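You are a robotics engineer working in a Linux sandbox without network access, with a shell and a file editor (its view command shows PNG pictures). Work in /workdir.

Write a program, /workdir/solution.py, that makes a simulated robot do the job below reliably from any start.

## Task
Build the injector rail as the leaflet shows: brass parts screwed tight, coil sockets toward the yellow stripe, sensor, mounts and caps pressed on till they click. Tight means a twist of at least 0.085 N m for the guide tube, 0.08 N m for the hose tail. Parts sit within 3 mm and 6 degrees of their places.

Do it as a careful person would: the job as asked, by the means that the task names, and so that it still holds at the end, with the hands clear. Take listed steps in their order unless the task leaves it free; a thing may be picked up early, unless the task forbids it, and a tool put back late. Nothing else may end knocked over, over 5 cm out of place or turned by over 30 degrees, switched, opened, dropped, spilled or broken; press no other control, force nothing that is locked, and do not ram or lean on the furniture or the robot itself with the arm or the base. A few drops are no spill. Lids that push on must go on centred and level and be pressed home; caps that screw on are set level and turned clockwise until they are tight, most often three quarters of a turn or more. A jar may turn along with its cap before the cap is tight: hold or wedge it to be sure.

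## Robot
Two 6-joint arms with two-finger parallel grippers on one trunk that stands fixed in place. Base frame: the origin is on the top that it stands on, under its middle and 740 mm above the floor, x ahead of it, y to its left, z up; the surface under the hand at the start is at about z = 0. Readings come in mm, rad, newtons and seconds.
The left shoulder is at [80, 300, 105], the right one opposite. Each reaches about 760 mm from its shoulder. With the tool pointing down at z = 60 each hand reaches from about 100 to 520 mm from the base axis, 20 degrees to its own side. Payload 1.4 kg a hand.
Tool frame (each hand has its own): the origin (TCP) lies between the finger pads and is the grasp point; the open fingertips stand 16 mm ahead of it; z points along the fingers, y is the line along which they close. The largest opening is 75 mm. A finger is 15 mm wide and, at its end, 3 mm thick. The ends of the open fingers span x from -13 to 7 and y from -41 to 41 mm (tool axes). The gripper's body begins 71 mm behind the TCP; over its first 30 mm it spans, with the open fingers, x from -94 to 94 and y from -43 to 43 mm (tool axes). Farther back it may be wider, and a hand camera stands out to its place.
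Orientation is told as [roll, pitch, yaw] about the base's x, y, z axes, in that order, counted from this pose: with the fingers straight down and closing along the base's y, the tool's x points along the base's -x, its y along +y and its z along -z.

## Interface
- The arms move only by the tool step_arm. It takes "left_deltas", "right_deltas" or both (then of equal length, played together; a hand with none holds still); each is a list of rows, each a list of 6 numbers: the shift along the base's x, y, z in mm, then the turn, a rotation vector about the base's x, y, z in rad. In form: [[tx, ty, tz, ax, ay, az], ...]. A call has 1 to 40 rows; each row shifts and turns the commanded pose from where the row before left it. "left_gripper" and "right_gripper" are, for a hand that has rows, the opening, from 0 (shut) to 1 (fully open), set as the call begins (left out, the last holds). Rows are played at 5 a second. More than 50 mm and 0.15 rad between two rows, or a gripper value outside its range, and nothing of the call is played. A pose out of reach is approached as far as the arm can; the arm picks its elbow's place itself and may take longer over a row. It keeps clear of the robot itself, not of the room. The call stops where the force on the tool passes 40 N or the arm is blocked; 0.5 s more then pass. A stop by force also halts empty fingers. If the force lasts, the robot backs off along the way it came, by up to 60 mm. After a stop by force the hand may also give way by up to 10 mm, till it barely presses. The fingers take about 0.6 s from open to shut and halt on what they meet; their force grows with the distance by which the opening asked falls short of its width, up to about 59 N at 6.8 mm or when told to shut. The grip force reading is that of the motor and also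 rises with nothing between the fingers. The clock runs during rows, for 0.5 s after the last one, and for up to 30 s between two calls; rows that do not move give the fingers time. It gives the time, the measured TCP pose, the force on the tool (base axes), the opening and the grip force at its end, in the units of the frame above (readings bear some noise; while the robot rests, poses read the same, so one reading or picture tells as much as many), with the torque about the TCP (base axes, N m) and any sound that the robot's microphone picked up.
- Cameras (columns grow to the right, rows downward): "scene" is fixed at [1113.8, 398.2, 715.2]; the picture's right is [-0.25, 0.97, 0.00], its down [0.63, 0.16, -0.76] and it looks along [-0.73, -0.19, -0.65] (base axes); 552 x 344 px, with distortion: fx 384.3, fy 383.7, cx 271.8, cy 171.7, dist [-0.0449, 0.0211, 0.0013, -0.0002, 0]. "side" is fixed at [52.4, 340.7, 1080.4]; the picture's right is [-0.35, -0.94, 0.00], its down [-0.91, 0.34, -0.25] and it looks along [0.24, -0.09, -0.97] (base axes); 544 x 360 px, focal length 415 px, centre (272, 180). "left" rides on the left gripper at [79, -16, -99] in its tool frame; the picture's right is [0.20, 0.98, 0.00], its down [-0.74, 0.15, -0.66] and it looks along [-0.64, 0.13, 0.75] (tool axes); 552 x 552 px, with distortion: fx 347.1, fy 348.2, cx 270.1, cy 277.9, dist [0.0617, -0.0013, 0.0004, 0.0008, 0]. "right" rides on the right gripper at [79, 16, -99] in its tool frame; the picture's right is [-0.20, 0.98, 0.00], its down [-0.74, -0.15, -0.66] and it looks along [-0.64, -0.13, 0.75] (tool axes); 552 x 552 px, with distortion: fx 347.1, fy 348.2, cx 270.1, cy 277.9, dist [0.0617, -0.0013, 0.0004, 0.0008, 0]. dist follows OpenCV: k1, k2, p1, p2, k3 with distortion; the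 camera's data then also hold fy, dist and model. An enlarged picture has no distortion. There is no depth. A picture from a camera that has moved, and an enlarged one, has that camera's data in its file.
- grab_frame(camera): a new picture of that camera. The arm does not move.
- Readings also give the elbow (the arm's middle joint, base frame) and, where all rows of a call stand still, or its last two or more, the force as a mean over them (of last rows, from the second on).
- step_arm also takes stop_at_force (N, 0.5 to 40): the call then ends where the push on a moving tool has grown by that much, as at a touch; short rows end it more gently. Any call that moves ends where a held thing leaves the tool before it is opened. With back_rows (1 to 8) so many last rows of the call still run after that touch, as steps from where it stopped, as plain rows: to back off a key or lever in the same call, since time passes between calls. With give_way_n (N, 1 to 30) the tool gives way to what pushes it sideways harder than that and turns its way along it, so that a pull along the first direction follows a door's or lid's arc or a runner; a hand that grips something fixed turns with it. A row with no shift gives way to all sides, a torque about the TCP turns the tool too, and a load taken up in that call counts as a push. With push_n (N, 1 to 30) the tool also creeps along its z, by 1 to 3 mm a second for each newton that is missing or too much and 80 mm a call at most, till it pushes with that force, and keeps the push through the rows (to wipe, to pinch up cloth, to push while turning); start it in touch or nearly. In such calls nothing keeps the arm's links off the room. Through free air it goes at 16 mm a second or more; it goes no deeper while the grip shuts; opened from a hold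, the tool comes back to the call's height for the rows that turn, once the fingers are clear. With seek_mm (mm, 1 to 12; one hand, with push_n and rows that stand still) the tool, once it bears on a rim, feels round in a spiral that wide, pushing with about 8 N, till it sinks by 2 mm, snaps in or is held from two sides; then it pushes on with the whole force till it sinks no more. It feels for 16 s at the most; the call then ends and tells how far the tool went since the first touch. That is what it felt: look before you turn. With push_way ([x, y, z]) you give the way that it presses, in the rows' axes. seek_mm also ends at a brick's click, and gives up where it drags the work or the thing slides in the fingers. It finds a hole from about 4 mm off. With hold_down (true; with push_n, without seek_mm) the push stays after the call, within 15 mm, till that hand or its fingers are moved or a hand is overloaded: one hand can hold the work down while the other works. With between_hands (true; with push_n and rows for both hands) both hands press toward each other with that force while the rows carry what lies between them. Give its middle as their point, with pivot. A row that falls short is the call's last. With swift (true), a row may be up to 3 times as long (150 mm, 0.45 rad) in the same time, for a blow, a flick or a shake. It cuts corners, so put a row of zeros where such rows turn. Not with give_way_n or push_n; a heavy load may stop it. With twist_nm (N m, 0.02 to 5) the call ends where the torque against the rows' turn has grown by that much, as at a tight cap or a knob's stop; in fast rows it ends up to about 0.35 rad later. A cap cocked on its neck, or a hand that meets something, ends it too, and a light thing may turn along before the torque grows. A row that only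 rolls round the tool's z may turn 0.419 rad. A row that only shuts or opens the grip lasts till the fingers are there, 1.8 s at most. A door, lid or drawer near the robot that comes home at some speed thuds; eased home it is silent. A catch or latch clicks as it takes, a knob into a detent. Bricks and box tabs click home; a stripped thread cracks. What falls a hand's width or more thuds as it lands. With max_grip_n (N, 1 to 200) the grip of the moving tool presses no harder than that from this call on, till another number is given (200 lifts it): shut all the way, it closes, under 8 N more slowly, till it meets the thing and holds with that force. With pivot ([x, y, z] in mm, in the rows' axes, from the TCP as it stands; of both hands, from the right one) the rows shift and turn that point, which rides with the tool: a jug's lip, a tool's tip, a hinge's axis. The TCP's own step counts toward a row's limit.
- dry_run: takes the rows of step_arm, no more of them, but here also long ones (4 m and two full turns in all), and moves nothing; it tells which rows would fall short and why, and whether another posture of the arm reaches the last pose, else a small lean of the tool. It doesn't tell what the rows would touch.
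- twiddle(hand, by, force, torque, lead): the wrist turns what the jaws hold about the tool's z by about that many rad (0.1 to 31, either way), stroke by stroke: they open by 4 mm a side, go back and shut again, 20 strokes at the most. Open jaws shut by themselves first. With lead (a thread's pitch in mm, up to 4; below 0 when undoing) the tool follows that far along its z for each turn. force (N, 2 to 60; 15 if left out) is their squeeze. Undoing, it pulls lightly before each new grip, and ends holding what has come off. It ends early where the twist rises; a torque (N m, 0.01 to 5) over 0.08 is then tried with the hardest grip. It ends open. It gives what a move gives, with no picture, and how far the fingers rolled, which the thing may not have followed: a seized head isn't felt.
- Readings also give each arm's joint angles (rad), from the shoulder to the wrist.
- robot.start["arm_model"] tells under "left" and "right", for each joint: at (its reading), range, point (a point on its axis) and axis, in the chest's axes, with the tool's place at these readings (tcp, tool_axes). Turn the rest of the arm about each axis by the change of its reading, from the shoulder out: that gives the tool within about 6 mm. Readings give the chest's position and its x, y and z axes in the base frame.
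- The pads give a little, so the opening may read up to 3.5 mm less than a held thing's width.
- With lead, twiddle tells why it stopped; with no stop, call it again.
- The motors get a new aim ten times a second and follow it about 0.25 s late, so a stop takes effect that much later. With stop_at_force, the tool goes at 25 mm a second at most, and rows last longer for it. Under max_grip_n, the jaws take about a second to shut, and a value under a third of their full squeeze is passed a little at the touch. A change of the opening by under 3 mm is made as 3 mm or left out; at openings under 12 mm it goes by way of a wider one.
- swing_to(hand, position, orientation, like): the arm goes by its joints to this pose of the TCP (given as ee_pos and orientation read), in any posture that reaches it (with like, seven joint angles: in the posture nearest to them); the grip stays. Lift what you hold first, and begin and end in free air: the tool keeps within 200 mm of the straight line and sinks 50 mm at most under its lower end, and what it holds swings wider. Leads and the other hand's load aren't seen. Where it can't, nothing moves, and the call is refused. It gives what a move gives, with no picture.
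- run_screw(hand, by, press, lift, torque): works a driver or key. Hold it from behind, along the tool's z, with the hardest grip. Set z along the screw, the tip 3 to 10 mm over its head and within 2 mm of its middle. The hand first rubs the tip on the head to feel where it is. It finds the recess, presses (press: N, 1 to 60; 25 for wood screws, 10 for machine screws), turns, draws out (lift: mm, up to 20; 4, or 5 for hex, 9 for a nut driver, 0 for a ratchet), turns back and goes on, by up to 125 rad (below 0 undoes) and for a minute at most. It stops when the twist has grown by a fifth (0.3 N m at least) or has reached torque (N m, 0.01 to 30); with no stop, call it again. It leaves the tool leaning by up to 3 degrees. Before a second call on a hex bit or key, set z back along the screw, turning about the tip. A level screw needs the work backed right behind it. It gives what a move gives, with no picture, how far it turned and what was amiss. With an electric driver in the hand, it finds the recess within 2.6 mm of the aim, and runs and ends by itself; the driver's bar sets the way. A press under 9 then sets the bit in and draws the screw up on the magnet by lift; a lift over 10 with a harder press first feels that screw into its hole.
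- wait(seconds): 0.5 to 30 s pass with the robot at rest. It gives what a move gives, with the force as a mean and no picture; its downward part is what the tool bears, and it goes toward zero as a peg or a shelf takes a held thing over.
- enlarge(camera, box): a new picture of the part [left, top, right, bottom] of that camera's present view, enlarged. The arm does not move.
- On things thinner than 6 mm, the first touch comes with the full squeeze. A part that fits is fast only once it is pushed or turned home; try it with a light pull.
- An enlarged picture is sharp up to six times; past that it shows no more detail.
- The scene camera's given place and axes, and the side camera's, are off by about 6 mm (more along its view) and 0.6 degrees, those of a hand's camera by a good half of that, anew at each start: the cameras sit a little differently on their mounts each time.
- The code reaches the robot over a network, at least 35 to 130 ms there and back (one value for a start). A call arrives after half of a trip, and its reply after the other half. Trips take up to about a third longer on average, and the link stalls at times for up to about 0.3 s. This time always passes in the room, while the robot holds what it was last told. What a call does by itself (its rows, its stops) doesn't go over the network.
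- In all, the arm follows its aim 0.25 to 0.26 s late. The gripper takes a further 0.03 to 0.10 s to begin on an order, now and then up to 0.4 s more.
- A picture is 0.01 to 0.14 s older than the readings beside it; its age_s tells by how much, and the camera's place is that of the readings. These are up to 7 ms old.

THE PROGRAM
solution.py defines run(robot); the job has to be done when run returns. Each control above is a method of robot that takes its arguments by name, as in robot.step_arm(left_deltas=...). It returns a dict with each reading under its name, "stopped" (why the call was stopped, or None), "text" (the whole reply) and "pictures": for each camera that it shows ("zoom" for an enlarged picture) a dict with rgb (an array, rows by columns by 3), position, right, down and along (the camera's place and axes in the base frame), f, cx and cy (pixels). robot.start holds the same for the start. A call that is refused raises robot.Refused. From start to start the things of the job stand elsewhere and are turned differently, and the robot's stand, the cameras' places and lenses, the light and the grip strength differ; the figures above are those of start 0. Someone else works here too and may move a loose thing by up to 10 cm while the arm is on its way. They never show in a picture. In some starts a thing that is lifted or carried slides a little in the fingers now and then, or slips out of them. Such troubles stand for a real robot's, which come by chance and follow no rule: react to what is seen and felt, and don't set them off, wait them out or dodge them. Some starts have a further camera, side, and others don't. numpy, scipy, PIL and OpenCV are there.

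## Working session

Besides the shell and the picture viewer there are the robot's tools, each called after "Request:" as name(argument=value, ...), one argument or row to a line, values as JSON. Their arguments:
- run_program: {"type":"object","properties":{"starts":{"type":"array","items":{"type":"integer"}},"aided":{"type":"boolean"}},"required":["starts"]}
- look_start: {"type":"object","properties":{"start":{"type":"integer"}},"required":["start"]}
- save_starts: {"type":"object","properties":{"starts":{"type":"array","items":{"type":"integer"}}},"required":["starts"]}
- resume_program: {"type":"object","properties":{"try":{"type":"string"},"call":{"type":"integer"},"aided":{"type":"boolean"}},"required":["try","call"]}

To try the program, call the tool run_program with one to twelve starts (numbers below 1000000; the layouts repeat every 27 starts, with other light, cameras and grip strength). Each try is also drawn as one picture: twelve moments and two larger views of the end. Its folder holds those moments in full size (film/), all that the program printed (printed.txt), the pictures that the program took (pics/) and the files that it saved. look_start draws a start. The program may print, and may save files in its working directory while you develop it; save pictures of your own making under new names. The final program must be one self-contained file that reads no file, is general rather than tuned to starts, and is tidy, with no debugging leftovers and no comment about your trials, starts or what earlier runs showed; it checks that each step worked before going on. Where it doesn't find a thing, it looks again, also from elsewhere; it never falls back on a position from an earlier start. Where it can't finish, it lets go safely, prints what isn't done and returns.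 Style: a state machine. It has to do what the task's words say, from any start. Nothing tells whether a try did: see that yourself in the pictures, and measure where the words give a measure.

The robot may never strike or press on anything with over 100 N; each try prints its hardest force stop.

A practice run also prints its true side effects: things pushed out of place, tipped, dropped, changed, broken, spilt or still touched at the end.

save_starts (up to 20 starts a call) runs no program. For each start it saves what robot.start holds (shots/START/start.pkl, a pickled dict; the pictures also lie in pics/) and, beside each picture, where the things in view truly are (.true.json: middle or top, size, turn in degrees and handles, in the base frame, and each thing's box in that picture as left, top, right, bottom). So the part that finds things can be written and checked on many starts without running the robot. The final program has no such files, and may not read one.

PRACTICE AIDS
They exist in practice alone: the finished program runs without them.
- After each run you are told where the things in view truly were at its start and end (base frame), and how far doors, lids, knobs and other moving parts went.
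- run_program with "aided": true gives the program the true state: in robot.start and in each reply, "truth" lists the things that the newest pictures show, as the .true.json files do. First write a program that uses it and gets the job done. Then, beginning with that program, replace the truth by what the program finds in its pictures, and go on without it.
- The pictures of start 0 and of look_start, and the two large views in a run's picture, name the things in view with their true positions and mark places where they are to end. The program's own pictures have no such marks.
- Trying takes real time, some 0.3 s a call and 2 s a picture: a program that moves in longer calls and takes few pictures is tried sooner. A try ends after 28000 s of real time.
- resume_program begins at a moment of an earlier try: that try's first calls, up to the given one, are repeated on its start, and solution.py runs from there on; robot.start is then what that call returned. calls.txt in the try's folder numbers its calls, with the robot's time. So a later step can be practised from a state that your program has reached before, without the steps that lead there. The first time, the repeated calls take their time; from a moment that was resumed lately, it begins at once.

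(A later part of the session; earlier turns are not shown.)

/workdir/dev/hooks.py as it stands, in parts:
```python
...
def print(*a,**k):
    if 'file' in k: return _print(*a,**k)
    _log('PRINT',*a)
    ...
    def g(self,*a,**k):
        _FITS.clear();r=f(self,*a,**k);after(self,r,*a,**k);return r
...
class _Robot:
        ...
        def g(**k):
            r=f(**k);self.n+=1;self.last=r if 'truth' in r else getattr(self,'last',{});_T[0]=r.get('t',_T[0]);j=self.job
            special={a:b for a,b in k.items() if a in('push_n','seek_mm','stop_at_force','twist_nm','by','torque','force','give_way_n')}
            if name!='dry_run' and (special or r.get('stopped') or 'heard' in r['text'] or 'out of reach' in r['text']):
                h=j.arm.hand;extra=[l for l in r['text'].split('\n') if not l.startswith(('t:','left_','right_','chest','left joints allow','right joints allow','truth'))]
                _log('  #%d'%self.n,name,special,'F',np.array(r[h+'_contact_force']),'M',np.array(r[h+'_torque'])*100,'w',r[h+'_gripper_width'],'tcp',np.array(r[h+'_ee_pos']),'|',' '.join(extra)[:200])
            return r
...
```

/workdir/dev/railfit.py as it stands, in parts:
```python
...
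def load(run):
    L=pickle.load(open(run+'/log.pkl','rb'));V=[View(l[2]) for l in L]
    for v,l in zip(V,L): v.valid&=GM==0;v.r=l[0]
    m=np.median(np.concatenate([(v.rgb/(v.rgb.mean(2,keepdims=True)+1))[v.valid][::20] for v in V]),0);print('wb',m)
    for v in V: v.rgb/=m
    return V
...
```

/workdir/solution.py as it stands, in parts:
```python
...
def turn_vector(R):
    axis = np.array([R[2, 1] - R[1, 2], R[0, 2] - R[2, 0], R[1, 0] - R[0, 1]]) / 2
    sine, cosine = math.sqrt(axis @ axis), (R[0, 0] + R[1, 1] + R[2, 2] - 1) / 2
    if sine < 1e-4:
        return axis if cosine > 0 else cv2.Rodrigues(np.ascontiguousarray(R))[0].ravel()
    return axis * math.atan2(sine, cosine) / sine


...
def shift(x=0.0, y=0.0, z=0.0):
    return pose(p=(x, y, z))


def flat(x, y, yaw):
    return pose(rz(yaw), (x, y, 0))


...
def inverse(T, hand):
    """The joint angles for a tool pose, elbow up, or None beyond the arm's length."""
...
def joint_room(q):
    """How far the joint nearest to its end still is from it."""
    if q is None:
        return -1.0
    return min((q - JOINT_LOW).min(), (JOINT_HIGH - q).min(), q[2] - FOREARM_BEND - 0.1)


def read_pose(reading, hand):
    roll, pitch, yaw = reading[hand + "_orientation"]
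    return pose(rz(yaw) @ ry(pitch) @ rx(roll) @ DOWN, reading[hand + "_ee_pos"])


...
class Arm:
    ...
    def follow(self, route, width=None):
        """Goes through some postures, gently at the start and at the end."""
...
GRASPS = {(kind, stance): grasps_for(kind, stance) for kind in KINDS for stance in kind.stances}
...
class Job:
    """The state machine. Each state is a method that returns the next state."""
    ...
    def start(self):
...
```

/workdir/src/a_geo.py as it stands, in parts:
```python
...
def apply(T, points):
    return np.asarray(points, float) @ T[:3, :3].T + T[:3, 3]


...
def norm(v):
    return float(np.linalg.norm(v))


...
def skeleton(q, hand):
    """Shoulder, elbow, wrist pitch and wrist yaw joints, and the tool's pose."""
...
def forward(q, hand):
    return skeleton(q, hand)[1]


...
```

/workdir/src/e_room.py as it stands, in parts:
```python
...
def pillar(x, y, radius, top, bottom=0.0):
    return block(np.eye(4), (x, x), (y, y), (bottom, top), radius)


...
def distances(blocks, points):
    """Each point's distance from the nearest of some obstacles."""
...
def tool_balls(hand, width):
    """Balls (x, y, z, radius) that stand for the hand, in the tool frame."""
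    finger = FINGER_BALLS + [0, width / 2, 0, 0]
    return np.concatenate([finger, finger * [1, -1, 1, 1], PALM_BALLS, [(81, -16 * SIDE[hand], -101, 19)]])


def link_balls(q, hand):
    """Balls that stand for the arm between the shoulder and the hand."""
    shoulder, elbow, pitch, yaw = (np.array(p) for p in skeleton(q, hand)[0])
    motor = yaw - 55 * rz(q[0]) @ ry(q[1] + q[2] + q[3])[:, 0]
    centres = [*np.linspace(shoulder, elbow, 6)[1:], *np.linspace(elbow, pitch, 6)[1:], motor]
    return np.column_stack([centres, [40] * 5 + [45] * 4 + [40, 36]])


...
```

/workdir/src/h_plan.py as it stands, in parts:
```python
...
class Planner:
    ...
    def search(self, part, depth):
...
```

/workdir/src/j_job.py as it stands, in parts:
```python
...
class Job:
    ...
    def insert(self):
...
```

```bash
cd /workdir && grep -v -E "settle|  look ok|slide off" runs/015_start7/log.txt | cut -c1-190 | awk '$1>850' | head -70; echo ----10; grep -v -E "settle|  look ok|slide off" runs/015_start10/log.txt | cut -c1-170 | awk '$1>640' | head -50
```

```text
 861.0   #534 step_arm {'twist_nm': 0.1} F [2.7 0.3 1. ] M [-13.  11.   9.] w 11.0 tcp [359.8 254.7  82.5] | 
 869.0   stroke 4.09 of 4.10 None [-0.1 -0.3 -0.4]
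 873.2   #538 step_arm {'twist_nm': 0.1} F [ 0.9 -0.2  1.8] M [ 4.  2. -8.] w 11.0 tcp [360.3 258.6  84. ] | stopped in row 6 (left hand): the torque grew by the amount asked; the commanded 
 876.0   stroke 0.54 of 0.87 stopped in row 6 (left hand): the torque grew by the amount asked; the commanded pose is now the measured one [-0.1  0.4 -1.2]
 876.0   seated hose tail p[ 0.3 -0.4 -0.4] ax[-0.4  0.2 57.3] yaw -12.6 sup 0.95 len 48
 881.5   stroke 0.49 of 0.52 None [ 0.3  0.6 -0.5]
 881.5   seated hose tail p[ 0.4 -0.1 -0. ] ax[-0.9  0.4 57.3] yaw -16.4 sup 0.98 len 47
 883.2 CHECK #547 hose tail 104
 883.2   seated hose tail p[ 0.4 -0.1 -0. ] ax[-0.6  0.2 57.3] yaw 43.4 sup 1.00 len 50
 883.2 FIND #548 coil -21
 885.9   look no rail
 885.9 PLAN #550 
 885.9   plan coil upright [ 34.8 226.7  13.4] score 0.63 left cost 2.1 tilt -0 skew 0 sq True open 48 -> slot
 885.9 PICK #550 
 890.2   loose coil upright sup 0.66 d[-0.4 -1.3 -2.6] z-2.6 dyaw 1
 896.0   held ['0.64', '0.64'] w28.1 was p[-0.5  0.  29.7] ax[  0.1  -0.  -57.3] now p[-1.1 -0.  29.3] ax[  0.7  -0.5 -57.3]
 896.0 ALIGN #558 
 903.0   held ['0.72', '0.71'] w28.1 was p[-1.1 -0.  29.3] ax[  0.7  -0.5 -57.3] now p[-0.9 -0.  28.8] ax[  0.9  -0.5 -57.3]
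 905.7   foot [ 0.2  0.1 38.5] ax [-0.   0.2]
 905.7 INSERT #565 
 908.3   #566 step_arm {'push_n': 3} F [0.3 0.1 0.6] M [3. 3. 0.] w 28.1 tcp [348.3 127.7  89.2] | 
 926.4   #567 step_arm {'push_n': 6, 'seek_mm': 4} F [0.1 1.3 8.4] M [-1.  2.  0.] w 28.1 tcp [347.8 126.4  77.7] | the left tool went since the first touch: [0.4, -0.2, 0.2]
 926.4   foot [ 1.3 -1.4 -2.5] ax [-2.2  0.3]
 926.4 LET_GO #567 
 931.4 CHECK #571 coil -21
 931.4   seated coil p[-0.9  0.  -1.6] ax[-0.4 -0.  57.3] yaw -0.7 sup 0.74 len 91 injector coil z[50.0, 77.0] yaw-95.0 tilt0 plunger z[38.0, 64.0] yaw-164.0 tilt0 guide tube z[38.0, 86.0] y
 931.4 FIND #573 cap -21
 934.4 PLAN #575 
 934.4   plan cap upright [-92.6 -81.    7.5] score 0.81 left cost 2.6 tilt -0 skew 0 sq True open 41 -> slot
 934.4 PICK #575 
 939.6   loose cap upright sup 0.89 d[ 1.7  1.6 -0.9] z-0.9 dyaw 2
 945.9   held ['0.84', '0.84'] w21.7 was p[ 0.2 -0.  22.1] ax[ -0.2   0.  -57.3] now p[ 0.3  0.  21.9] ax[ -1.3  -0.2 -57.3]
 945.9 ALIGN #584 
 950.1   held ['0.88', '0.90'] w21.7 was p[ 0.3  0.  21.9] ax[ -1.3  -0.2 -57.3] now p[ 0.2 -0.  21.9] ax[ -1.6  -0.2 -57.3]
 952.1   foot [-0.4  0.3 10.6] ax [0.  0.1]
 952.1 INSERT #589 
 954.6   #590 step_arm {'push_n': 3} F [ 3.6 -2.4  7.2] M [ 7. -2.  0.] w 21.7 tcp [349.3 128.3  99.9] | 
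 954.6   foot [ 1.  -0.2 -0.7] ax [-0.2  0.3]
 954.6 LET_GO #590 
 958.2 CHECK #593 cap -21
 958.2   seated cap p[-0.2 -0.   0.7] ax[-0.4 -0.1 57.3] yaw -0.4 sup 0.93 len 41 injector coil z[50.0, 77.0] yaw-95.0 tilt0 plunger z[38.0, 64.0] yaw-164.0 tilt0 guide tube z[38.0, 86.0] ya
 958.2 PRESS #594 
 962.6   #597 step_arm {'push_n': 5} F [ 2.7 -0.8  6. ] M [-2.  0.  2.] w 0.0 tcp [349.1 128.5 110.5] | 
 964.0   #598 step_arm {'push_n': 11} F [ 2.3 -2.  10.7] M [4. 9. 1.] w 0.0 tcp [348.6 128.5 109.9] | 
 965.4   #599 step_arm {'push_n': 17} F [ 2.2 -1.7 14. ] M [ 8. 16.  1.] w 0.0 tcp [348.9 128.5 108.7] | heard: snap
 967.3 CHECK #600 cap -21
 967.3   seated cap p[ 0.2 -0.2  1. ] ax[ 0.3 -0.  57.3] yaw -2.6 sup 0.94 len 36 injector coil z[50.0, 77.0] yaw-95.0 tilt0 plunger z[38.0, 64.0] yaw-164.0 tilt0 guide tube z[38.0, 86.0] ya
 967.3 REVIEW #601 
 967.3 CHECK #601 coil -21
 967.3   seated coil p[-0.8  0.2 -0.9] ax[-0.4  0.  57.3] yaw -0.8 sup 0.75 len 74 injector coil z[50.0, 77.0] yaw-95.0 tilt0 plunger z[38.0, 64.0] yaw-164.0 tilt0 guide tube z[38.0, 86.0] y
 967.3 FINISH #603 
----10
 645.0   held ['0.73', '0.72'] w28.0 was p[-0.3  0.  27.9] ax[ -0.3  -0.  -57.3] now p[ 0.9  0.1 26.9] ax[  0.6  -0.  -57.3]
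 645.0 ALIGN #439 
 650.9   held ['0.79', '0.79'] w28.0 was p[ 0.9  0.1 26.9] ax[  0.6  -0.  -57.3] now p[ 1.1  0.  26.2] ax[  1.   -0.  -57.3]
 654.4   foot [-0.1  0.2 39. ] ax [0. 0.]
 654.4 INSERT #447 
 657.0   #448 step_arm {'push_n': 3} F [ 0.8 -0.6  0.8] M [-1.  2. -2.] w 28.0 tcp [325.4 344.2  93.5] | 
 675.3   #449 step_arm {'push_n': 6, 'seek_mm': 4} F [-6.7 -0.1  7.1] M [ -3. -22.  -3.] w 28.0 tcp [326.  343.5  77.2] | the left tool went since the first touch: [0.1, 
 675.3   foot [ 0.9  0.7 -1.2] ax [ 2.3 -0.4]
 675.3 LET_GO #449 
 680.0 CHECK #453 coil -21
 680.0   seated coil p[-0.1 -0.4 -0.6] ax[-0.3  0.2 57.3] yaw 1.5 sup 0.76 len 78 plunger z[38.0, 64.0] yaw80.0 tilt0 guide tube z[38.0, 86.0] yaw111.0 tilt0
 680.0 FIND #455 cap -21
 682.2   look no rail
 682.2 PLAN #457 
 682.2   plan cap upright [122.6  62.3   7.5] score 0.82 left cost 3.3 tilt -0 skew 0 sq True open 41 -> slot
 682.2 PICK #457 
 687.2   loose cap upright sup 0.95 d[ 1.   1.6 -1.5] z-1.5 dyaw 1
 694.6   held ['0.93', '0.95'] w21.7 was p[ 0.1  0.  21.9] ax[ -0.1  -0.  -57.3] now p[-0.2  0.1 21.8] ax[ -1.   -0.2 -57.3]
 694.6 ALIGN #467 
 699.6   held ['0.89', '0.89'] w21.7 was p[-0.2  0.1 21.8] ax[ -1.   -0.2 -57.3] now p[-0.3  0.1 22. ] ax[ -1.   -0.2 -57.3]
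 701.3   foot [-0.1 -0.  11.8] ax [0. 0.]
 701.3 INSERT #472 
 703.9   #473 step_arm {'push_n': 3} F [ 2.5 -0.1  5. ] M [ 0. -1.  1.] w 21.7 tcp [322.2 342.6 100.7] | 
 703.9   foot [ 0.6  0.2 -0.5] ax [-0.5 -0.1]
 703.9 LET_GO #473 
 707.4 CHECK #476 cap -21
 707.4   seated cap p[-0.1 -0.4  1.6] ax[ 0.4 -1.  57.3] yaw -2.8 sup 0.96 len 41 plunger z[38.0, 64.0] yaw80.0 tilt0 guide tube z[38.0, 86.0] yaw111.0 tilt0 coil cap z[8
 707.4 PRESS #477 
 713.4   #482 step_arm {'push_n': 5} F [5.8 0.8 6.3] M [0. 5. 0.] w 0.0 tcp [322.  342.4 110.8] | 
 714.8   #483 step_arm {'push_n': 11} F [ 4.3  0.9 12.5] M [0. 0. 0.] w 0.0 tcp [321.7 342.2 110.3] | 
 716.1   #484 step_arm {'push_n': 17} F [ 2.2 -0.4 16.1] M [-2. -4. -2.] w 0.0 tcp [321.8 342.3 109.2] | heard: snap
 717.9 CHECK #485 cap -21
 717.9   seated cap p[-0.2 -0.3  0. ] ax[ 0.6 -0.5 57.3] yaw -1.8 sup 0.95 len 39 plunger z[38.0, 64.0] yaw80.0 tilt0 guide tube z[38.0, 86.0] yaw111.0 tilt0 coil cap z[7
 717.9 REVIEW #486 
 717.9 CHECK #486 coil -21
 717.9   seated coil p[-0.6 -0.3 -1.3] ax[-0.4  0.1 57.3] yaw 1.7 sup 0.75 len 72 plunger z[38.0, 64.0] yaw80.0 tilt0 guide tube z[38.0, 86.0] yaw111.0 tilt0 coil cap z[7
 717.9 FINISH #488 
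```

```bash
cd /workdir && python3 - <<'E'
import pickle,re,collections
for s in (7,9):
    D=pickle.load(open(f'runs/015_start{s}/dry.pkl','rb'))
    c=collections.Counter(re.sub(r'[-\d.]+','N',t)[:260] for Q,t in D)
    for k,v in c.most_common(8): print(v,repr(k))
E
```

```text
54 'every row is in reach'
4 "left hand would fall short: row N (row N: the arm would meet the robot's body; short by N mm and N rad; no clear posture reaches the last pose from here; it does with the tool turned by [N, N, N] rad about the base axes)"
3 "left hand would fall short: row N, N, N, N, N, N, N, N, N, N (row N: the arm would meet the robot's body; short by N mm and N rad; no clear posture reaches the last pose from here)"
2 "left hand would fall short: row N, N, N (row N: the arm would meet the robot's body; short by N mm and N rad; no clear posture reaches the last pose from here)"
2 "left hand would fall short: row N, N, N, N, N, N, N, N, N (row N: the arm would meet the robot's body; short by N mm and N rad; no clear posture reaches the last pose from here)"
2 "left hand would fall short: row N, N, N, N, N, N, N (row N: the arm would meet the robot's body; short by N mm and N rad; no clear posture reaches the last pose from here)"
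2 "left hand would fall short: row N, N, N, N, N (row N: the arm would meet the robot's body; short by N mm and N rad; no clear posture reaches the last pose from here; it does with the tool turned by [N, N, N] rad about the base axes)"
2 "left hand would fall short: row N, N, N, N, N, N, N, N, N, N, N, N, N (row N: the arm would meet the robot's body; short by N mm and N rad; no clear posture reaches the last pose from here)"
56 'every row is in reach'
3 "left hand would fall short: row N, N, N (row N: the arm would meet the robot's body; short by N mm and N rad; no clear posture reaches the last pose from here; it does with the tool turned by [N, N, N] rad about the base axes)"
3 "left hand would fall short: row N (row N: the arm would meet the robot's body; short by N mm and N rad; no clear posture reaches the last pose from here; it does with the tool turned by [N, N, N] rad about the base axes)"
2 "left hand would fall short: row N, N, N, N, N, N, N, N, N, N, N, N (row N: the arm would meet the robot's body; short by N mm and N rad; no clear posture reaches the last pose from here)"
2 "left hand would fall short: row N, N, N, N, N, N, N, N, N (row N: the arm would meet the robot's body; short by N mm and N rad; no clear posture reaches the last pose from here; it does with the tool turned by [N, N, N] rad about the base axes)"
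2 "left hand would fall short: row N, N, N, N, N, N, N, N, N, N, N, N, N, N, N, N, N, N (row N: the arm would meet the robot's body; short by N mm and N rad; no clear posture reaches the last pose from here)"
2 "left hand would fall short: row N, N, N, N (row N: the arm would meet the robot's body; short by N mm and N rad; no clear posture reaches the last pose from here)"
2 "left hand would fall short: row N, N, N, N, N, N, N, N (row N: the arm would meet the robot's body; short by N mm and N rad; no clear posture reaches the last pose from here)"
```

```bash
cd /workdir && cat dev/L.py && cat > dev/dry1.py <<'E'
import sys;sys.path.insert(0,'dev')
from L import *
import pickle,re
np.set_printoptions(precision=0,suppress=True,linewidth=200)
rows=[]
for s in (7,9,10,11):
    for Q,t in pickle.load(open(f'runs/015_start{s}/dry.pkl','rb')):
        m=re.search(r"row (\d+): the arm would meet",t)
        if m: k=int(m.group(1));rows.append((Q[k-1],Q[k]))
        elif 'every row' in t: rows.append((Q[40],None))
        else: print(t[:200])
pickle.dump(rows,open('dev/dryrows.pkl','wb'))
def feats(q):
    T=forward(q,'left');B=tool_balls('left',0);P=apply(T,B[:,:3]);R=B[:,3];Lk=link_balls(q,'left')
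    out=[]
    for b in (pillar(60,300,48,140),pillar(0,0,30,1200),pillar(0,0,55,45)):
        d=distances([b],P)-R;i=d.argmin();out+=[d[i],B[i,:3],P[i]]
        out.append((distances([b],Lk[5:,:3])-Lk[5:,3]).min())
    own=np.linalg.norm(P[:,None]-Lk[:5,:3],axis=2)-R[:,None]-Lk[:5,3]
    return out,own.min()
F=[(feats(a),feats(b)) for a,b in rows if b is not None]
print(len(F))
for (a,oa),(b,ob) in F:
    if b[0]<b[4]: print('base %5.0f %5.0f'%(a[0],b[0]),b[1],b[2]-[60,300,0],'link %.0f own %.0f %.0f'%(b[3],oa,ob))
for (a,oa),(b,ob) in F:
    if b[0]>=b[4]: print('mast %5.0f %5.0f'%(a[4],b[4]),b[5],b[6],'link %.0f foot %.0f'%(b[7],b[8]))
OK=[feats(a) for a,b in rows if b is None]
print(np.sort([a[0] for a,o in OK])[:20]);print(np.sort([min(a[4],a[7]) for a,o in OK])[:20])
E
OMP_NUM_THREADS=1 python3 dev/dry1.py
```

```text
import glob,pickle,time,sys,json
for _f in sorted(glob.glob('/workdir/src/[a-x]_*.py')): exec(compile(open(_f).read(),_f,'exec'))
np.set_printoptions(precision=2,suppress=True,linewidth=170)
def start_of(s): return pickle.load(open(f'/workdir/shots/{s}/start.pkl','rb'))
def load_survey(s,run=None):
    L=pickle.load(open(glob.glob(f'/workdir/runs/{run or "*"}_start{s}/log.pkl')[0],'rb'))
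    if len(L[0])==3: L=[('left',l[0],None,l[2]) for l in L]
    cal=Calibration(start_of(s));tc={h:table_colour([l[3] for l in L if l[0]==h]) for h in set(l[0] for l in L)};V=[]
    for h,r,_,p in L:
        v=View(p,h,inverse(read_pose(r,h),h),r[h+'_gripper_width'],tc[h]);v.hide_hand(cal.mount(h),6);v.r=r;V.append(v)
    return V,cal
def drawfit(v,fit,k=1,im=None):
    if im is None: im=cv2.resize(np.clip(v.rgb*(.6+.4*v.valid[...,None]),0,255),None,fx=k,fy=k,interpolation=cv2.INTER_CUBIC).clip(0,255).astype('u1')
    if fit is not None and hasattr(fit,'outline'):
        for u,e,st in zip(v.pixels(apply(fit.pose,fit.outline.points)),fit.miss,fit.strength):
            cv2.circle(im,tuple(np.int32((u+.5)*k)),1 if k>1 else 0,(0,255,0) if abs(e)<1 and st>.3 else (255,0,0) if st>.3 else (255,0,255),-1)
    return im
def sheet(ims,n,path='/tmp/a.png'):
    h=max(i.shape[0] for i in ims);w=max(i.shape[1] for i in ims)
    ims=[cv2.copyMakeBorder(i,0,h-i.shape[0],0,w-i.shape[1],0) for i in ims]
    while len(ims)%n: ims.append(ims[0]*0)
    cv2.imwrite(path,np.vstack([np.hstack(ims[i:i+n]) for i in range(0,len(ims),n)])[...,::-1])
def label(im,t):
    im=np.ascontiguousarray(im);cv2.putText(im,t,(3,13),0,.42,(0,0,0),3);cv2.putText(im,t,(3,13),0,.42,(255,255,0),1);return im
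156
base    29    24 [ 5.  2. 16.] [  6. -71.  61.] link 139 own -3 -5
base    10     9 [  81.  -16. -101.] [-62. -44. 130.] link 109 own 40 40
base     3     1 [  60.    0. -102.] [ 54. -18. 116.] link 101 own 21 21
base    -9   -11 [ -6.  37. -68.] [  2.  49. 137.] link 102 own 14 12
base    16    13 [  81.  -16. -101.] [ 52. -27. 170.] link 133 own 6 5
base    43    39 [ 5.  2. 16.] [30. 81. 12.] link 133 own 59 57
base     9     6 [  81.  -16. -101.] [ 11. -65. 157.] link 126 own -3 -5
base    24    22 [  81.  -16. -101.] [ 57.  59. 163.] link 143 own -5 -8
base    -2    -5 [ -6. -37. -68.] [  9. -54. 133.] link 101 own 27 25
base    -1    -3 [  81.  -16. -101.] [ 59.  24. 143.] link 127 own 7 6
base     2    -2 [  81.  -16. -101.] [ 53. -30. 151.] link 133 own 18 16
base     8     2 [ -6. -37. -68.] [ 61.  -3. 145.] link 121 own 1 1
base    38    35 [ 5. -2. 16.] [76. 33. 80.] link 146 own -11 -13
base    22    19 [  81.  -16. -101.] [ 76.  18. 162.] link 131 own 14 11
base    14     9 [ -6. -37. -68.] [ 49.  41. 155.] link 129 own -1 -2
base    44    40 [-57. -37. -68.] [31. 95. 32.] link 51 own 55 52
base    26    23 [  81.  -16. -101.] [ -8.  38. 182.] link 120 own -9 -11
base    -0    -3 [-57. -37. -68.] [ 57.   4. 125.] link 73 own 37 36
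base     8     5 [ -6.  37. -68.] [ 47.  45. 131.] link 115 own 23 21
base    38    33 [ 5.  2. 16.] [ 42. -69.  34.] link 151 own 29 27
base    15    10 [ -6. -37. -68.] [ 35. -49. 158.] link 128 own 6 5
base    27    24 [  81.  -16. -101.] [ 29.  -6. 183.] link 137 own -3 -5
base    16    14 [  81.  -16. -101.] [ 33.  51. 170.] link 144 own -3 -5
base     7     3 [-31. -37. -68.] [ 56.  29. 124.] link 100 own 25 23
base    25    21 [  81.  -16. -101.] [ 38.  15. 180.] link 141 own -4 -6
base    15    12 [ 5.  0. 16.] [ 35. -49.  53.] link 143 own 17 16
base    16    12 [  81.  -16. -101.] [-11. -56. 170.] link 143 own 1 -3
base    23    19 [ 5. -2. 16.] [63. 22. 76.] link 146 own -9 -11
base    21    18 [  81.  -16. -101.] [ 36.   8. 177.] link 141 own -7 -10
base     7     3 [  81.  -16. -101.] [ 54.  41. 151.] link 140 own 9 7
base    20    16 [  81.  -16. -101.] [-35.  10. 175.] link 139 own -3 -6
base    20    17 [  81.  -16. -101.] [ 68. -45. 154.] link 141 own -7 -10
base    13    11 [  81.  -16. -101.] [ 63.  46. 126.] link 125 own 25 25
base    52    50 [  81.  -16. -101.] [-41. 105. 163.] link 155 own 28 26
base    20    17 [ -6. -37. -68.] [26. 72. 79.] link 78 own 33 34
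base    -3    -6 [ -6.  37. -68.] [-15.  51. 138.] link 107 own 9 8
base    13     9 [  81.  -16. -101.] [ 51. -54. 148.] link 133 own -5 -7
base    45    40 [ 5. -2. 16.] [ 35. -81.  28.] link 140 own 47 47
base    15    11 [  81.  -16. -101.] [-40.  67. 126.] link 135 own 7 6
base     7     4 [ -6.  37. -68.] [ 54. -33. 138.] link 121 own 25 22
base     7     3 [ -6.  37. -68.] [ 15. -50. 155.] link 123 own 18 15
base     0    -4 [ 5. -2. 16.] [44.  2. 63.] link 139 own -9 -10
base    47    45 [  81.  -16. -101.] [ -7. -14. 204.] link 146 own -5 -7
base    10     6 [  5.  21. -49.] [ 47.  26. 139.] link 121 own 21 17
base     4    -0 [ -6.  37. -68.] [ 17. -56. 145.] link 119 own 17 14
base     3     1 [  81.  -16. -101.] [ 54.  41. 142.] link 124 own 10 9
base    19    15 [-82. -37. -68.] [33. 68. 73.] link 70 own 48 44
base    38    34 [ -6.  37. -68.] [ 50.  80. 127.] link 133 own 42 39
base     9     5 [  81.  -16. -101.] [-15. -40. 164.] link 117 own -11 -12
base     2     0 [ -6. -37. -68.] [ 53. -30. 130.] link 95 own 33 33
base    25    21 [ -44.    0. -166.] [-34.  95. 144.] link 47 own 45 42
base     4     1 [ -6.  37. -68.] [  2.  61. 129.] link 107 own 26 25
base    51    46 [ 5. -2. 16.] [63. 69. 91.] link 156 own -6 -10
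base     1    -1 [  81.  -16. -101.] [ 53.  29. 152.] link 122 own 6 5
base    13    10 [  81.  -16. -101.] [ 77.   8. 139.] link 137 own 13 11
base    28    25 [  81.  -16. -101.] [  3. -30. 184.] link 142 own -8 -12
base     7     6 [  81.  -16. -101.] [ 32.  66. 142.] link 107 own 15 16
base    16    14 [  81.  -16. -101.] [  5. -73. 161.] link 128 own 6 4
base    36    32 [  5. -18. -43.] [ 60.  52. 147.] link 142 own -8 -10
base    -8   -12 [ -6.  37. -68.] [ 41.  16. 140.] link 103 own 14 12
base    32    30 [  81.  -16. -101.] [ 34. -60. 185.] link 152 own 4 1
base    18    17 [  81.  -16. -101.] [ 57.  62. 115.] link 109 own 46 46
base    39    35 [ 5. -2. 16.] [ 48. -68.  12.] link 148 own 18 16
base    10     6 [  81.  -16. -101.] [ 37. -24. 165.] link 133 own 8 5
base    15    11 [ -6.  37. -68.] [ 60. -38. 113.] link 110 own 37 35
base     3     1 [  81.  -16. -101.] [ -0.  68. 128.] link 131 own 21 21
base    26    21 [ -44.    0. -166.] [ 34. -84. 171.] link 59 own 49 46
base    43    38 [-57. -37. -68.] [ 35. -91.  81.] link 123 own 50 47
base    11     8 [  81.  -16. -101.] [ 45. -13. 167.] link 126 own -5 -6
base    15    12 [ -6. -37. -68.] [ 11.  71. 114.] link 108 own 42 41
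base    35    32 [  81.  -16. -101.] [-35. -85. 166.] link 146 own 23 20
base    38    34 [  81.  -16. -101.] [-65. -58. 175.] link 144 own 29 26
base    22    20 [ -6.  37. -68.] [ 73. -30. 145.] link 129 own 0 -1
base    13    10 [  81.  -16. -101.] [ 47. -22. 168.] link 146 own 6 3
base     7     3 [  81.  -16. -101.] [  6.  61. 157.] link 144 own 9 6
base    24    22 [  81.  -16. -101.] [ 39.  -6. 181.] link 146 own -5 -8
base    31    27 [ 5.  2. 16.] [45. 60. 18.] link 142 own 50 47
base    31    27 [ -44.    0. -166.] [ 33. 100. 155.] link 52 own 52 49
base    20    13 [  81.  -16. -101.] [ 55. -49. 160.] link 144 own 3 -3
base    27    25 [  81.  -16. -101.] [ 31.  18. 184.] link 149 own -5 -8
base    20    18 [  81.  -16. -101.] [-13.  43. 177.] link 146 own -2 -5
base    20    15 [ 5.  2. 16.] [32. 54. 80.] link 147 own -2 -3
base    19    14 [-31.  37. -68.] [ 70. -27.  74.] link 107 own 40 39
base    46    40 [ 5.  2. 16.] [38. 79. 45.] link 145 own 38 37
base    39    35 [  81.  -16. -101.] [ 42. -90. 155.] link 150 own 20 16
base     9     6 [-57. -37. -68.] [ 40. -52. 123.] link 76 own 33 31
base     7     2 [  81.  -16. -101.] [ 66.  -9. 151.] link 142 own 8 5
base     8     5 [ -6. -37. -68.] [ 33.  56. 125.] link 108 own 27 25
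mast   -14   -22 [-88. -21. -49.] [  5.  -7. 130.] link 46 foot -2
mast    85    79 [  81.  -16. -101.] [115. -55. 196.] link -28 foot 125
mast    -2    -3 [ -44.    0. -166.] [ 24.  54. 166.] link -49 foot 15
mast   -28   -31 [  81.  -16. -101.] [  4. -18. 156.] link 51 foot 31
mast   -40   -43 [ -44.    0. -135.] [  9.  16. 201.] link -46 foot 23
mast   -30   -35 [ -44.    0. -166.] [  5. -26. 203.] link -65 foot 29
mast   -45   -48 [ -44.    0. -166.] [  6.  12. 192.] link -33 foot 30
mast    -7   -13 [ -6. -37. -68.] [ 28.   7. 114.] link 12 foot -5
mast    46    45 [-80.   0. -92.] [ 49.  79. 112.] link 46 foot 34
mast   -43   -35 [  81.  -16. -101.] [-14.  -3. 209.] link 25 foot 49
mast    32    30 [  81.  -16. -101.] [ 22. -76. 119.] link 7 foot 59
mast     2    -5 [ 5. -2. 16.] [ 21. -13.  95.] link 61 foot 44
mast   -24   -34 [ -44.    0. -166.] [ 27.  -6. 237.] link -38 foot 27
mast   -19   -24 [-82. -37. -68.] [  1. -18. 129.] link -28 foot 35
mast   -27   -32 [-82. -12. -68.] [  9.  -3. 161.] link -32 foot 58
mast     9     8 [ -44.    0. -166.] [ 28.  65. 184.] link -38 foot 45
mast   -14   -22 [-82.  37. -68.] [ 16. -11. 121.] link -33 foot 41
mast    68    65 [-31. -37. -68.] [  27. -103.  118.] link -36 foot 78
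mast   -29   -32 [-82. -37. -68.] [  3.   9. 158.] link 18 foot 11
mast   -32   -36 [  81.  -16. -101.] [  9.  10. 164.] link 79 foot 8
mast    80    78 [-57.  37. -68.] [  18. -119.  158.] link -30 foot 114
mast   -50   -51 [ -44.    0. -166.] [ -6.  -9. 234.] link -57 foot 67
mast   -10    -6 [-31.  37. -68.] [ 16.  32. 161.] link -24 foot 38
mast     6     5 [  40.    0. -102.] [  5. -42. 140.] link 10 foot -4
mast   -38   -33 [-31. -37. -68.] [ -9.  -2. 146.] link -36 foot 15
mast     4    -4 [ -6. -37. -68.] [ 31. -22.  77.] link -70 foot 16
mast    23    15 [ 5. -2. 16.] [45.  6. 44.] link 95 foot -4
mast   -14   -12 [  81.  -16. -101.] [-10. -36. 157.] link -38 foot 87
mast    -6   -18 [-82. -37. -68.] [23. -5. 97.] link -12 foot 29
mast     8     1 [ -44.    0. -166.] [ 63.   0. 187.] link 7 foot -11
mast   -21   -29 [ -44.    0. -166.] [ 30.  14. 148.] link -45 foot 0
mast    52    51 [  81.  -16. -101.] [   7. -100.  147.] link 5 foot 93
mast    12     8 [ -6. -37. -68.] [ 22. -44.  97.] link -27 foot -9
mast   -22   -26 [-82. -12. -68.] [  7.  15. 151.] link 13 foot 26
mast    12     4 [ -6.  37. -68.] [46.  0. 86.] link 44 foot -4
mast   -18   -18 [ -44.    0. -166.] [ 10.  43. 223.] link -58 foot 41
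mast   -19   -26 [-82. -37. -68.] [ 15.   7. 112.] link 1 foot 25
mast   -20   -28 [ -6. -37. -68.] [ 13.  -7. 127.] link -21 foot 1
mast    -9    -4 [-57.  37. -68.] [  1.  38. 134.] link -40 foot 31
mast    17    16 [-88.  21. -49.] [ 20.  41. 128.] link 33 foot 27
mast   -33   -40 [  81.  -16. -101.] [  4.  -8. 201.] link -29 foot 50
mast    27    27 [ -44.    0. -166.] [ 43.  77. 137.] link -20 foot 25
mast   -33   -37 [-80.   0. -92.] [  9.  -7. 220.] link -46 foot 57
mast    24    23 [ -44.    0. -166.] [-12. -85. 207.] link -57 foot 95
mast   -45   -56 [ -44.    0. -166.] [  5.   2. 217.] link -50 foot 54
mast   -34   -38 [  81.  -16. -101.] [  3.  10. 159.] link -44 foot 73
mast    -6   -14 [-57. -37. -68.] [28.  0. 74.] link -13 foot 1
mast    17    17 [-88. -21. -49.] [ 18.  43. 145.] link 77 foot 8
mast   -29   -28 [  81.  -16. -101.] [ -3. -20. 187.] link 44 foot 39
mast   -13   -21 [-82.  37. -68.] [ 20.  -7. 119.] link 14 foot 10
mast    16    17 [ -44.    0. -166.] [ 16.  78. 228.] link -39 foot 62
mast    -3     4 [-80.   0. -92.] [ -9.  51. 185.] link -45 foot 88
mast   -26   -33 [-82.  12. -68.] [  5.   7. 157.] link -28 foot 46
mast     2    -3 [ -44.    0. -166.] [ 48.  34. 139.] link -23 foot 1
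mast   -19   -25 [ -6. -37. -68.] [  8. -15. 172.] link 5 foot 36
mast   -10    -2 [-57.  37. -68.] [ -2.  40. 177.] link -35 foot 62
mast     2    -4 [-80.   0. -92.] [ 43.   7. 139.] link 30 foot 38
mast   -26   -30 [-57. -37. -68.] [  0. -12. 196.] link -6 foot 51
mast   102    94 [  81.  -16. -101.] [134. -49. 150.] link -14 foot 98
mast     3    -6 [-57. -37. -68.] [ 27. -24.  66.] link -49 foot -6
mast     3    -9 [ -44.    0. -166.] [ 48. -21. 176.] link -25 foot 10
mast   -15   -20 [  81.  -16. -101.] [ 15. -25. 143.] link 29 foot 63
mast   -15   -16 [ -44.    0. -166.] [ -9. -45. 217.] link -53 foot 50
mast     1     3 [-31. -37. -68.] [-22. -40. 120.] link -42 foot 22
mast   -20   -29 [-88. -21. -49.] [  1.  -0. 128.] link 23 foot 16
mast   -21   -29 [ -44.    0. -166.] [  9. -32. 152.] link -55 foot -13
mast    -9   -17 [-31. -37. -68.] [ 23.  -9. 106.] link -27 foot 6
mast   -26   -34 [-80.   0. -92.] [ 12.   7. 175.] link -23 foot 44
[-1.  7.  8. 10. 11. 12. 14. 15. 16. 16. 18. 19. 19. 19. 20. 21. 24. 25. 26. 26.]
[-55. -49. -47. -46. -37. -30. -27. -25. -19. -19. -16. -16. -16. -15. -14. -14. -10.  -7.  -3.  -2.]
```

```bash
cd /workdir && cat > dev/dry2.py <<'E'
import sys;sys.path.insert(0,'dev')
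from L import *
from scipy.optimize import least_squares
np.set_printoptions(precision=0,suppress=True,linewidth=200)
rows=pickle.load(open('dev/dryrows.pkl','rb'))
def near(q):
    p=forward(q,'left')[:3,3];return norm(p[:2]-[60,300])<norm(p[:2])-30 and apply(forward(q,'left'),(-44,0,-166))[1]>150
F=[(a,b) for a,b in rows if b is not None and near(b)];OK=[a for a,b in rows if b is None and near(a)]
Q=[a for a,b in F]+OK+[b for a,b in F];n=len(F);y=np.array([1]*(n+len(OK))+[-1]*n)
SK=[skeleton(q,'left') for q in Q];T=np.array([t for j,t in SK]);J=np.array([j for j,t in SK])
def seg(P,a,b):
    d=b-a;s=np.clip(((P-a[:,None])*d[:,None]).sum(2)/(d*d).sum(1)[:,None],0,1);return np.linalg.norm(P-a[:,None]-s[...,None]*d[:,None],axis=2)
def dist(x,det=False):
    S=x[5:].reshape(-1,4);P=np.einsum('nij,kj->nki',T[:,:3,:3],S[:,:3])+T[:,None,:3,3]
    a=np.tile([60,300,x[0]],(len(Q),1));b=np.tile([60,300,x[1]],(len(Q),1))
    D=np.stack([seg(P,a,b)-x[2]-S[:,3],seg(P,J[:,0],J[:,1])-x[3]-S[:,3]],1)
    return D if det else D.min((1,2))
best=None
rng=np.random.default_rng(0)
for it in range(25):
    x0=np.array([20,100,60,45,0, 0,0,0,30, -10,0,-35,35,  -44,0,-80,55, -44,0,-140,50, 75,-16,-99,25, 0,0,-75,40],float)
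    x1=x0+rng.normal(0,10,len(x0))
    r=least_squares(lambda x:np.concatenate([np.maximum(1-y*dist(x),0),(x-x0)*.03]),x1,loss='soft_l1',max_nfev=150)
    if best is None or r.cost<best.cost: best=r
x=best.x;print(best.cost,x[:5]);print(x[5:].reshape(-1,4));d=dist(x)
print('fail',np.sort(d[y<0])[::-1][:15]);print('ok',np.sort(d[y>0])[:15])
D=dist(x,True)[y<0].reshape(n,-1);print(np.bincount(D.argmin(1),minlength=12).reshape(2,-1))
E
OMP_NUM_THREADS=1 python3 dev/dry2.py
```

```text
215.14742582494875 [15. 91. 53. 29.  2.]
[[  17.   29.   27.    0.]
 [ -10.   -2.  -54.   45.]
 [ -27.   15.  -90.   53.]
 [ -22.   -4. -113.   66.]
 [  75.  -22. -138.   42.]
 [  -2.   -4.  -74.   33.]]
fail [24. 16. 16.  7.  6.  6.  5.  5.  4.  4.  4.  4.  3.  3.  2.]
ok [-8. -6. -6. -6. -5. -5. -5. -4. -4. -4. -4. -3. -3. -3. -3.]
[[13  8  3  8  1  0]
 [ 0  4  2  1 36  0]]
```

```bash
cd /workdir && cat dev/plan1.py dev/mock.py && python3 - <<'E'
import pickle,numpy as np
Ls=pickle.load(open('dev/layouts.pkl','rb'));print(type(Ls));k=list(Ls)[0] if isinstance(Ls,dict) else 0;print(str(Ls[k])[:700])
E
```

```text
exec(open('/workdir/dev/L.py').read())
class R: pass
def bench_of(s):
    V,cal=load_survey(s,'007');r=R();r.start=start_of(s);arms=[Arm(r,h,cal) for h in HANDS];B=Bench(cal,arms)
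    for a in arms:
        T=forward(np.array([.5*SIDE[a.hand],-.6,1.9,1.45,0,0]),a.hand);M=T[:3,:3]@DOWN
        a.reading={a.hand+'_ee_pos':T[:3,3],a.hand+'_orientation':[math.atan2(M[2,1],M[2,2]),-math.asin(M[2,0]),math.atan2(M[1,0],M[0,0])]}
    V=[v for v in V if v.hand=='left'];find_rail(V,cal)
    try: L,parts=pickle.load(open(f'/tmp/b{s}.pkl','rb'));B.leaflet=L;B.parts=[Part(KINDS[k],st,p,sc) for k,st,p,sc in parts]
    except FileNotFoundError:
        B.leaflet=Plan([B.prepare(v) for v in V]).leaflet();B.update([B.prepare(v) for v in V])
        pickle.dump((B.leaflet,[(KINDS.index(p.kind),p.stance,p.place,p.score) for p in B.parts]),open(f'/tmp/b{s}.pkl','wb'))
    return B,arms
if __name__=='__main__':
  for s in map(int,sys.argv[1:]):
    B,arms=bench_of(s);out=[];t00=time.time();n=[sum(p.kind is k for p in B.parts) for k in KINDS]
    need={k:sum(x.kind is k for x in B.slots) for k in KINDS}
    B.parts=[p for k in KINDS for p in sorted([p for p in B.parts if p.kind is k],key=lambda p:-p.score)[:need[k]]]
    for slot in B.slots:
        C=[p for p in B.parts if p.kind is slot.kind]
        if not C: out.append('none');slot.filled=True;continue
        part=C[0];t0=time.time();tx=''
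        for _ in range(5):
            m=Planner(B,arms[:1],part,slot,4).next_move() or Planner(B,arms,part,slot,4).next_move() or Planner(B,arms,part,slot,1.5).next_move()
            B.forget(part)
            if not m: tx+='FAIL(r%d)'%min(norm((part.centre-a.shoulder)[:2]) for a in arms);break
            tx+=m.arm.hand[0]+('%d'%m.cost)
            if m.into: break
            part=m.result;B.parts.append(part);tx+=part.stance[0].upper()
        slot.filled=True;out.append(slot.kind.name[:2]+':'+tx+('[%ds]'%(time.time()-t0) if time.time()-t0>6 else ''))
    print(s,n,'%ds'%(time.time()-t00),*out,flush=True)
"""Kinematic smoke test of the job logic: perfect arms, vision replaced by the map."""
import sys;_args=sys.argv[1:];sys.argv=sys.argv[:1]
exec(open('/workdir/dev/plan1.py').read().split("if __name__")[0])
import traceback
class Mock:
    class Refused(Exception): pass
    def __init__(s,start): s.start=start;s.T={h:read_pose(start,h) for h in HANDS};s.w={h:75. for h in HANDS};s.t=0;s.n=0;s.job=None
    def reading(s,text='',stopped=None):
        r={'text':text,'stopped':stopped,'t':s.t}
        for h in HANDS:
            M=s.T[h][:3,:3]@DOWN
            r.update({h+'_ee_pos':s.T[h][:3,3].copy(),h+'_orientation':[math.atan2(M[2,1],M[2,2]),-math.asin(M[2,0]),math.atan2(M[1,0],M[0,0])],h+'_gripper_width':s.w[h],h+'_contact_force':np.zeros(3)})
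        return r
    def step_arm(s,**k):
        s.n+=1;j=s.job;text=''
        for h in HANDS:
            rows=k.get(h+'_deltas')
            if rows is None: continue
            assert 1<=len(rows)<=40
            if h+'_gripper' in k:
                s.w[h]=75*k[h+'_gripper']
                if s.w[h]==0 and j.slot and s.state in('pick','screw','turn_coil'): s.w[h]=2*(j.part if s.state=='pick' else j.slot).kind.radius-1
            for r in rows:
                assert norm(r[:3])<=50 and norm(r[3:])<=.15
                s.T[h]=pose(turn(r[3:])@s.T[h][:3,:3],s.T[h][:3,3]+r[:3]);s.t+=.2
                if joint_room(inverse(s.T[h],h))<-.02: print('   beyond limits',s.state,inverse(s.T[h],h))
            if 'push_n' in k and s.state=='insert': s.T[h][:3,3]+=np.array(k['push_way'])*(j.foot()[2]-j.slot.rest)
            if 'push_n' in k and s.state=='press': text='heard: snap'
        s.t+=.6
        return s.reading(text)
def mock(s,verbose=False):
    B,_=bench_of(s);r=Mock(start_of(s));j=r.job=Job(r)
    j.calibration.x,j.calibration.P=B.calibration.x,B.calibration.P;j.bench.leaflet=B.leaflet
    need={k:sum(x.kind is k for x in B.slots) for k in KINDS}
    true=[p for k in KINDS for p in sorted([p for p in B.parts if p.kind is k],key=lambda p:-p.score)[:need[k]]];j.bench.parts=list(true)
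    for a in j.arms: a.table=np.ones(3)*128
    E=j.eyes;E.look=lambda arm,o=():(None,None);E.loose_part=lambda arm,p:p;E.held_part=lambda arm,k,h,v=None:h
    E.seated_part=lambda arm,slot:slot.pose@pose(rz(.1*(slot.kind is COIL and slot.effort<4)))
    forgot=[];f0=j.bench.forget
    def forget(p): f0(p);forgot[:]=[p]
    j.bench.forget=forget
    j.bench.update=lambda v:(j.bench.parts.extend(forgot) if len(v)==1 else None);j.bench.prepare=lambda v:v
    def survey(arm):
        j.eyes.travel(arm,survey_posture(arm.hand,0.),0);return []
    E.survey=survey
    def calibrate(arm): arm.calibrated=True;return []
    E.calibrate=calibrate
    def start():
        for arm in j.arms: arm.follow([arm.q,np.array([arm.q[0],-0.1,1.45,1.45,0,0])],0)
        j.use(j.arms[0]);j.arms[0].calibrated=True;return j.choose_slot
    state=start;t0=time.time();hist=[]
    while state:
        r.state=state.__name__;hist.append(r.state)
        if verbose: print(r.state,j.slot and j.slot.kind.name)
        try: state=state()
        except Trouble as e: print('  ',s,r.state,j.slot and j.slot.kind.name,'Trouble:',e,j.part and (j.part.stance,j.part.centre));state=j.recover
    print(s,''.join('.#'[x.done] for x in j.bench.slots),'robot %ds calls %d picks %d cpu %ds'%(r.t,r.n,hist.count('pick'),time.time()-t0),'right' if j.arms[1].calibrated else '',flush=True)
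for s in _args: mock(int(s))
<class 'dict'>
[{'name': 'plunger', 'centre': [505.0, 112.0, 13.0], 'size': [12.0, 12.0, 26.0], 'yaw': -59.0, 'tilt': 0, 'foot_top_z': [0.0, 26.0]}, {'name': 'injector coil', 'centre': [173.0, 92.0, 14.0], 'size': [30.0, 42.0, 27.0], 'yaw': 153.0, 'tilt': 0, 'foot_top_z': [0.0, 27.0]}, {'name': 'plunger', 'centre': [476.0, -133.0, 13.0], 'size': [12.0, 12.0, 26.0], 'yaw': -12.0, 'tilt': 0, 'foot_top_z': [0.0, 26.0]}, {'name': 'injector coil', 'centre': [428.0, 80.0, 14.0], 'size': [30.0, 42.0, 27.0], 'yaw': 104.0, 'tilt': 0, 'foot_top_z': [0.0, 27.0]}, {'name': 'plunger', 'centre': [406.0, 149.0, 13.0], 'size': [12.0, 12.0, 26.0], 'yaw': 46.0, 'tilt': 0, 'foot_top_z': [0.0, 26.0], 'box': [-17, 105, 21, 143
```

```bash
cd /workdir && python3 - <<'E'
import pickle,numpy as np
Ls=pickle.load(open('dev/layouts.pkl','rb'))
for s in sorted(Ls):
    L=Ls[s];o=[];names={}
    for t in L:
        names[t['name']]=names.get(t['name'],0)+1
        c=np.array(t['centre']);rl=np.hypot(*(c[:2]-[60,300]));rr=np.hypot(*(c[:2]-[60,-300]));rm=np.hypot(*c[:2])
        if t['name'] in('plunger','injector coil','guide tube','coil cap','hose tail') or 'mount' in t['name'] or 'sensor' in t['name']:
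            r=min(rl,rr)
            if r<190 or r>560 or rm<130: o.append('%s(%d,%d)%s%d'%(t['name'].split()[-1][:4],c[0],c[1],'L' if rl<rr else 'R',r))
    rail=[t for t in L if 'rail' in t['name']]
    print(s,len(L),[(int(t['centre'][0]),int(t['centre'][1]),t.get('yaw')) for t in rail][:1],*o)
E
```

```text
0 16 [] plun(80,-22)R278 tube(653,457)L613 tube(211,366)L164
1 16 [] plun(183,239)L137 cap(619,84)L599 tube(540,611)L571
2 16 [] plun(231,255)L176 coil(577,670)L635 coil(491,707)L592 cap(189,262)L134 tube(218,330)L160 cap(202,426)L189
3 16 [] coil(174,228)L134 plun(769,-39)R755 cap(714,-43)R702 cap(687,147)L645
4 16 [] coil(634,704)L701 tube(347,786)L564
5 16 [] coil(474,818)L663 tube(547,675)L614 cap(160,169)L164
6 16 [] coil(229,228)L183 tube(635,578)L638 tube(236,343)L181
7 16 [] plun(142,-177)R147 tube(132,418)L138
8 16 [] plun(157,-138)R188 coil(504,648)L564 tube(195,260)L140
9 16 [] coil(421,825)L637 plun(72,131)L169
10 16 [] plun(205,233)L159 coil(506,679)L585 plun(214,339)L158 tube(161,414)L152
11 16 [] tube(643,592)L652 tube(192,275)L134 cap(115,184)L128
12 16 [] tube(485,738)L610 cap(216,257)L161 tube(222,336)L165
13 16 [] tube(571,800)L714
14 16 [] coil(167,358)L121 plun(214,237)L166 tube(144,434)L158 tube(482,687)L572
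15 16 []
16 16 [] coil(186,410)L167 cap(243,286)L183 tube(628,569)L628 cap(205,180)L188 tube(175,253)L124
17 16 [] coil(161,365)L120 cap(171,-254)R120 tube(191,205)L161 cap(68,-139)R161
18 16 [] plun(204,339)L149 cap(207,296)L147
19 16 [] tube(536,727)L639 cap(604,27)L608 cap(211,240)L162
20 16 [] plun(204,338)L148 coil(268,820)L560 cap(129,154)L161
21 16 [] coil(149,281)L91 tube(190,219)L153
22 16 [] plun(90,-23)R278 plun(149,145)L178
23 16 [] coil(594,582)L603 plun(589,39)L589 tube(249,294)L189 tube(619,685)L678
24 16 [] coil(559,743)L667 tube(187,416)L172
25 16 [] coil(243,260)L187 plun(226,211)L188 cap(118,138)L172 tube(666,431)L619
26 16 [] cap(217,195)L188 cap(115,-1)R304
27 16 [] plun(80,-22)R278 tube(653,457)L613 tube(211,366)L164
28 16 [] plun(183,239)L137 cap(619,84)L599 tube(540,611)L571
```

```bash
cd /workdir && cat > dev/x4.py <<'E'
def _start2(self):
    a=self.arm;rng=np.random.default_rng(int(a.robot.start['left_ee_pos'][0]*10+a.robot.start['left_ee_pos'][1]*100));out=[]
    home=np.array([0.,0.0,1.5,1.3,0,0]);a.follow([a.q,home],35);T0=read_pose(a.reading,'left');q0=inverse(T0,'left')
    keys=list(GRASPS)
    while len(out)<150:
        kind,stance=keys[rng.integers(len(keys))];G=GRASPS[kind,stance];g=G[rng.integers(len(G))]
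        ang=rng.uniform(-2.0,1.5);yaw=rng.uniform(-3.14,3.14);up=rng.choice([0,0,20,40,70])
        Q=[]
        for rad in np.arange(245,66,-6):
            q=inverse(shift(z=up)@flat(60+rad*math.cos(ang),300+rad*math.sin(ang),yaw)@g.tool,'left')
            if joint_room(q)<.04:
                if Q: break
                continue
            Q.append(q);last=rad
        if len(Q)<4 or last>150: continue
        Q=[q0+(Q[0]-q0)*s for s in np.linspace(0,1,11)][:-1]+Q;TT=[forward(x,'left') for x in Q]
        rows=[[float(x) for x in (*(B[:3,3]-A[:3,3]),*turn_vector(B[:3,:3]@A[:3,:3].T))] for A,B in zip(TT,TT[1:])]
        try: out.append((np.array(Q),a.robot.dry_run(left_deltas=rows)['text']))
        except a.robot.Refused as e: out.append((np.array(Q),'REF '+str(e)))
    _pk.dump(out,open('dry.pkl','wb'))
Job.start=_start2
E
cat src/*.py dev/hooks.py dev/x4.py > solution.py
```

```text
(no output)
```

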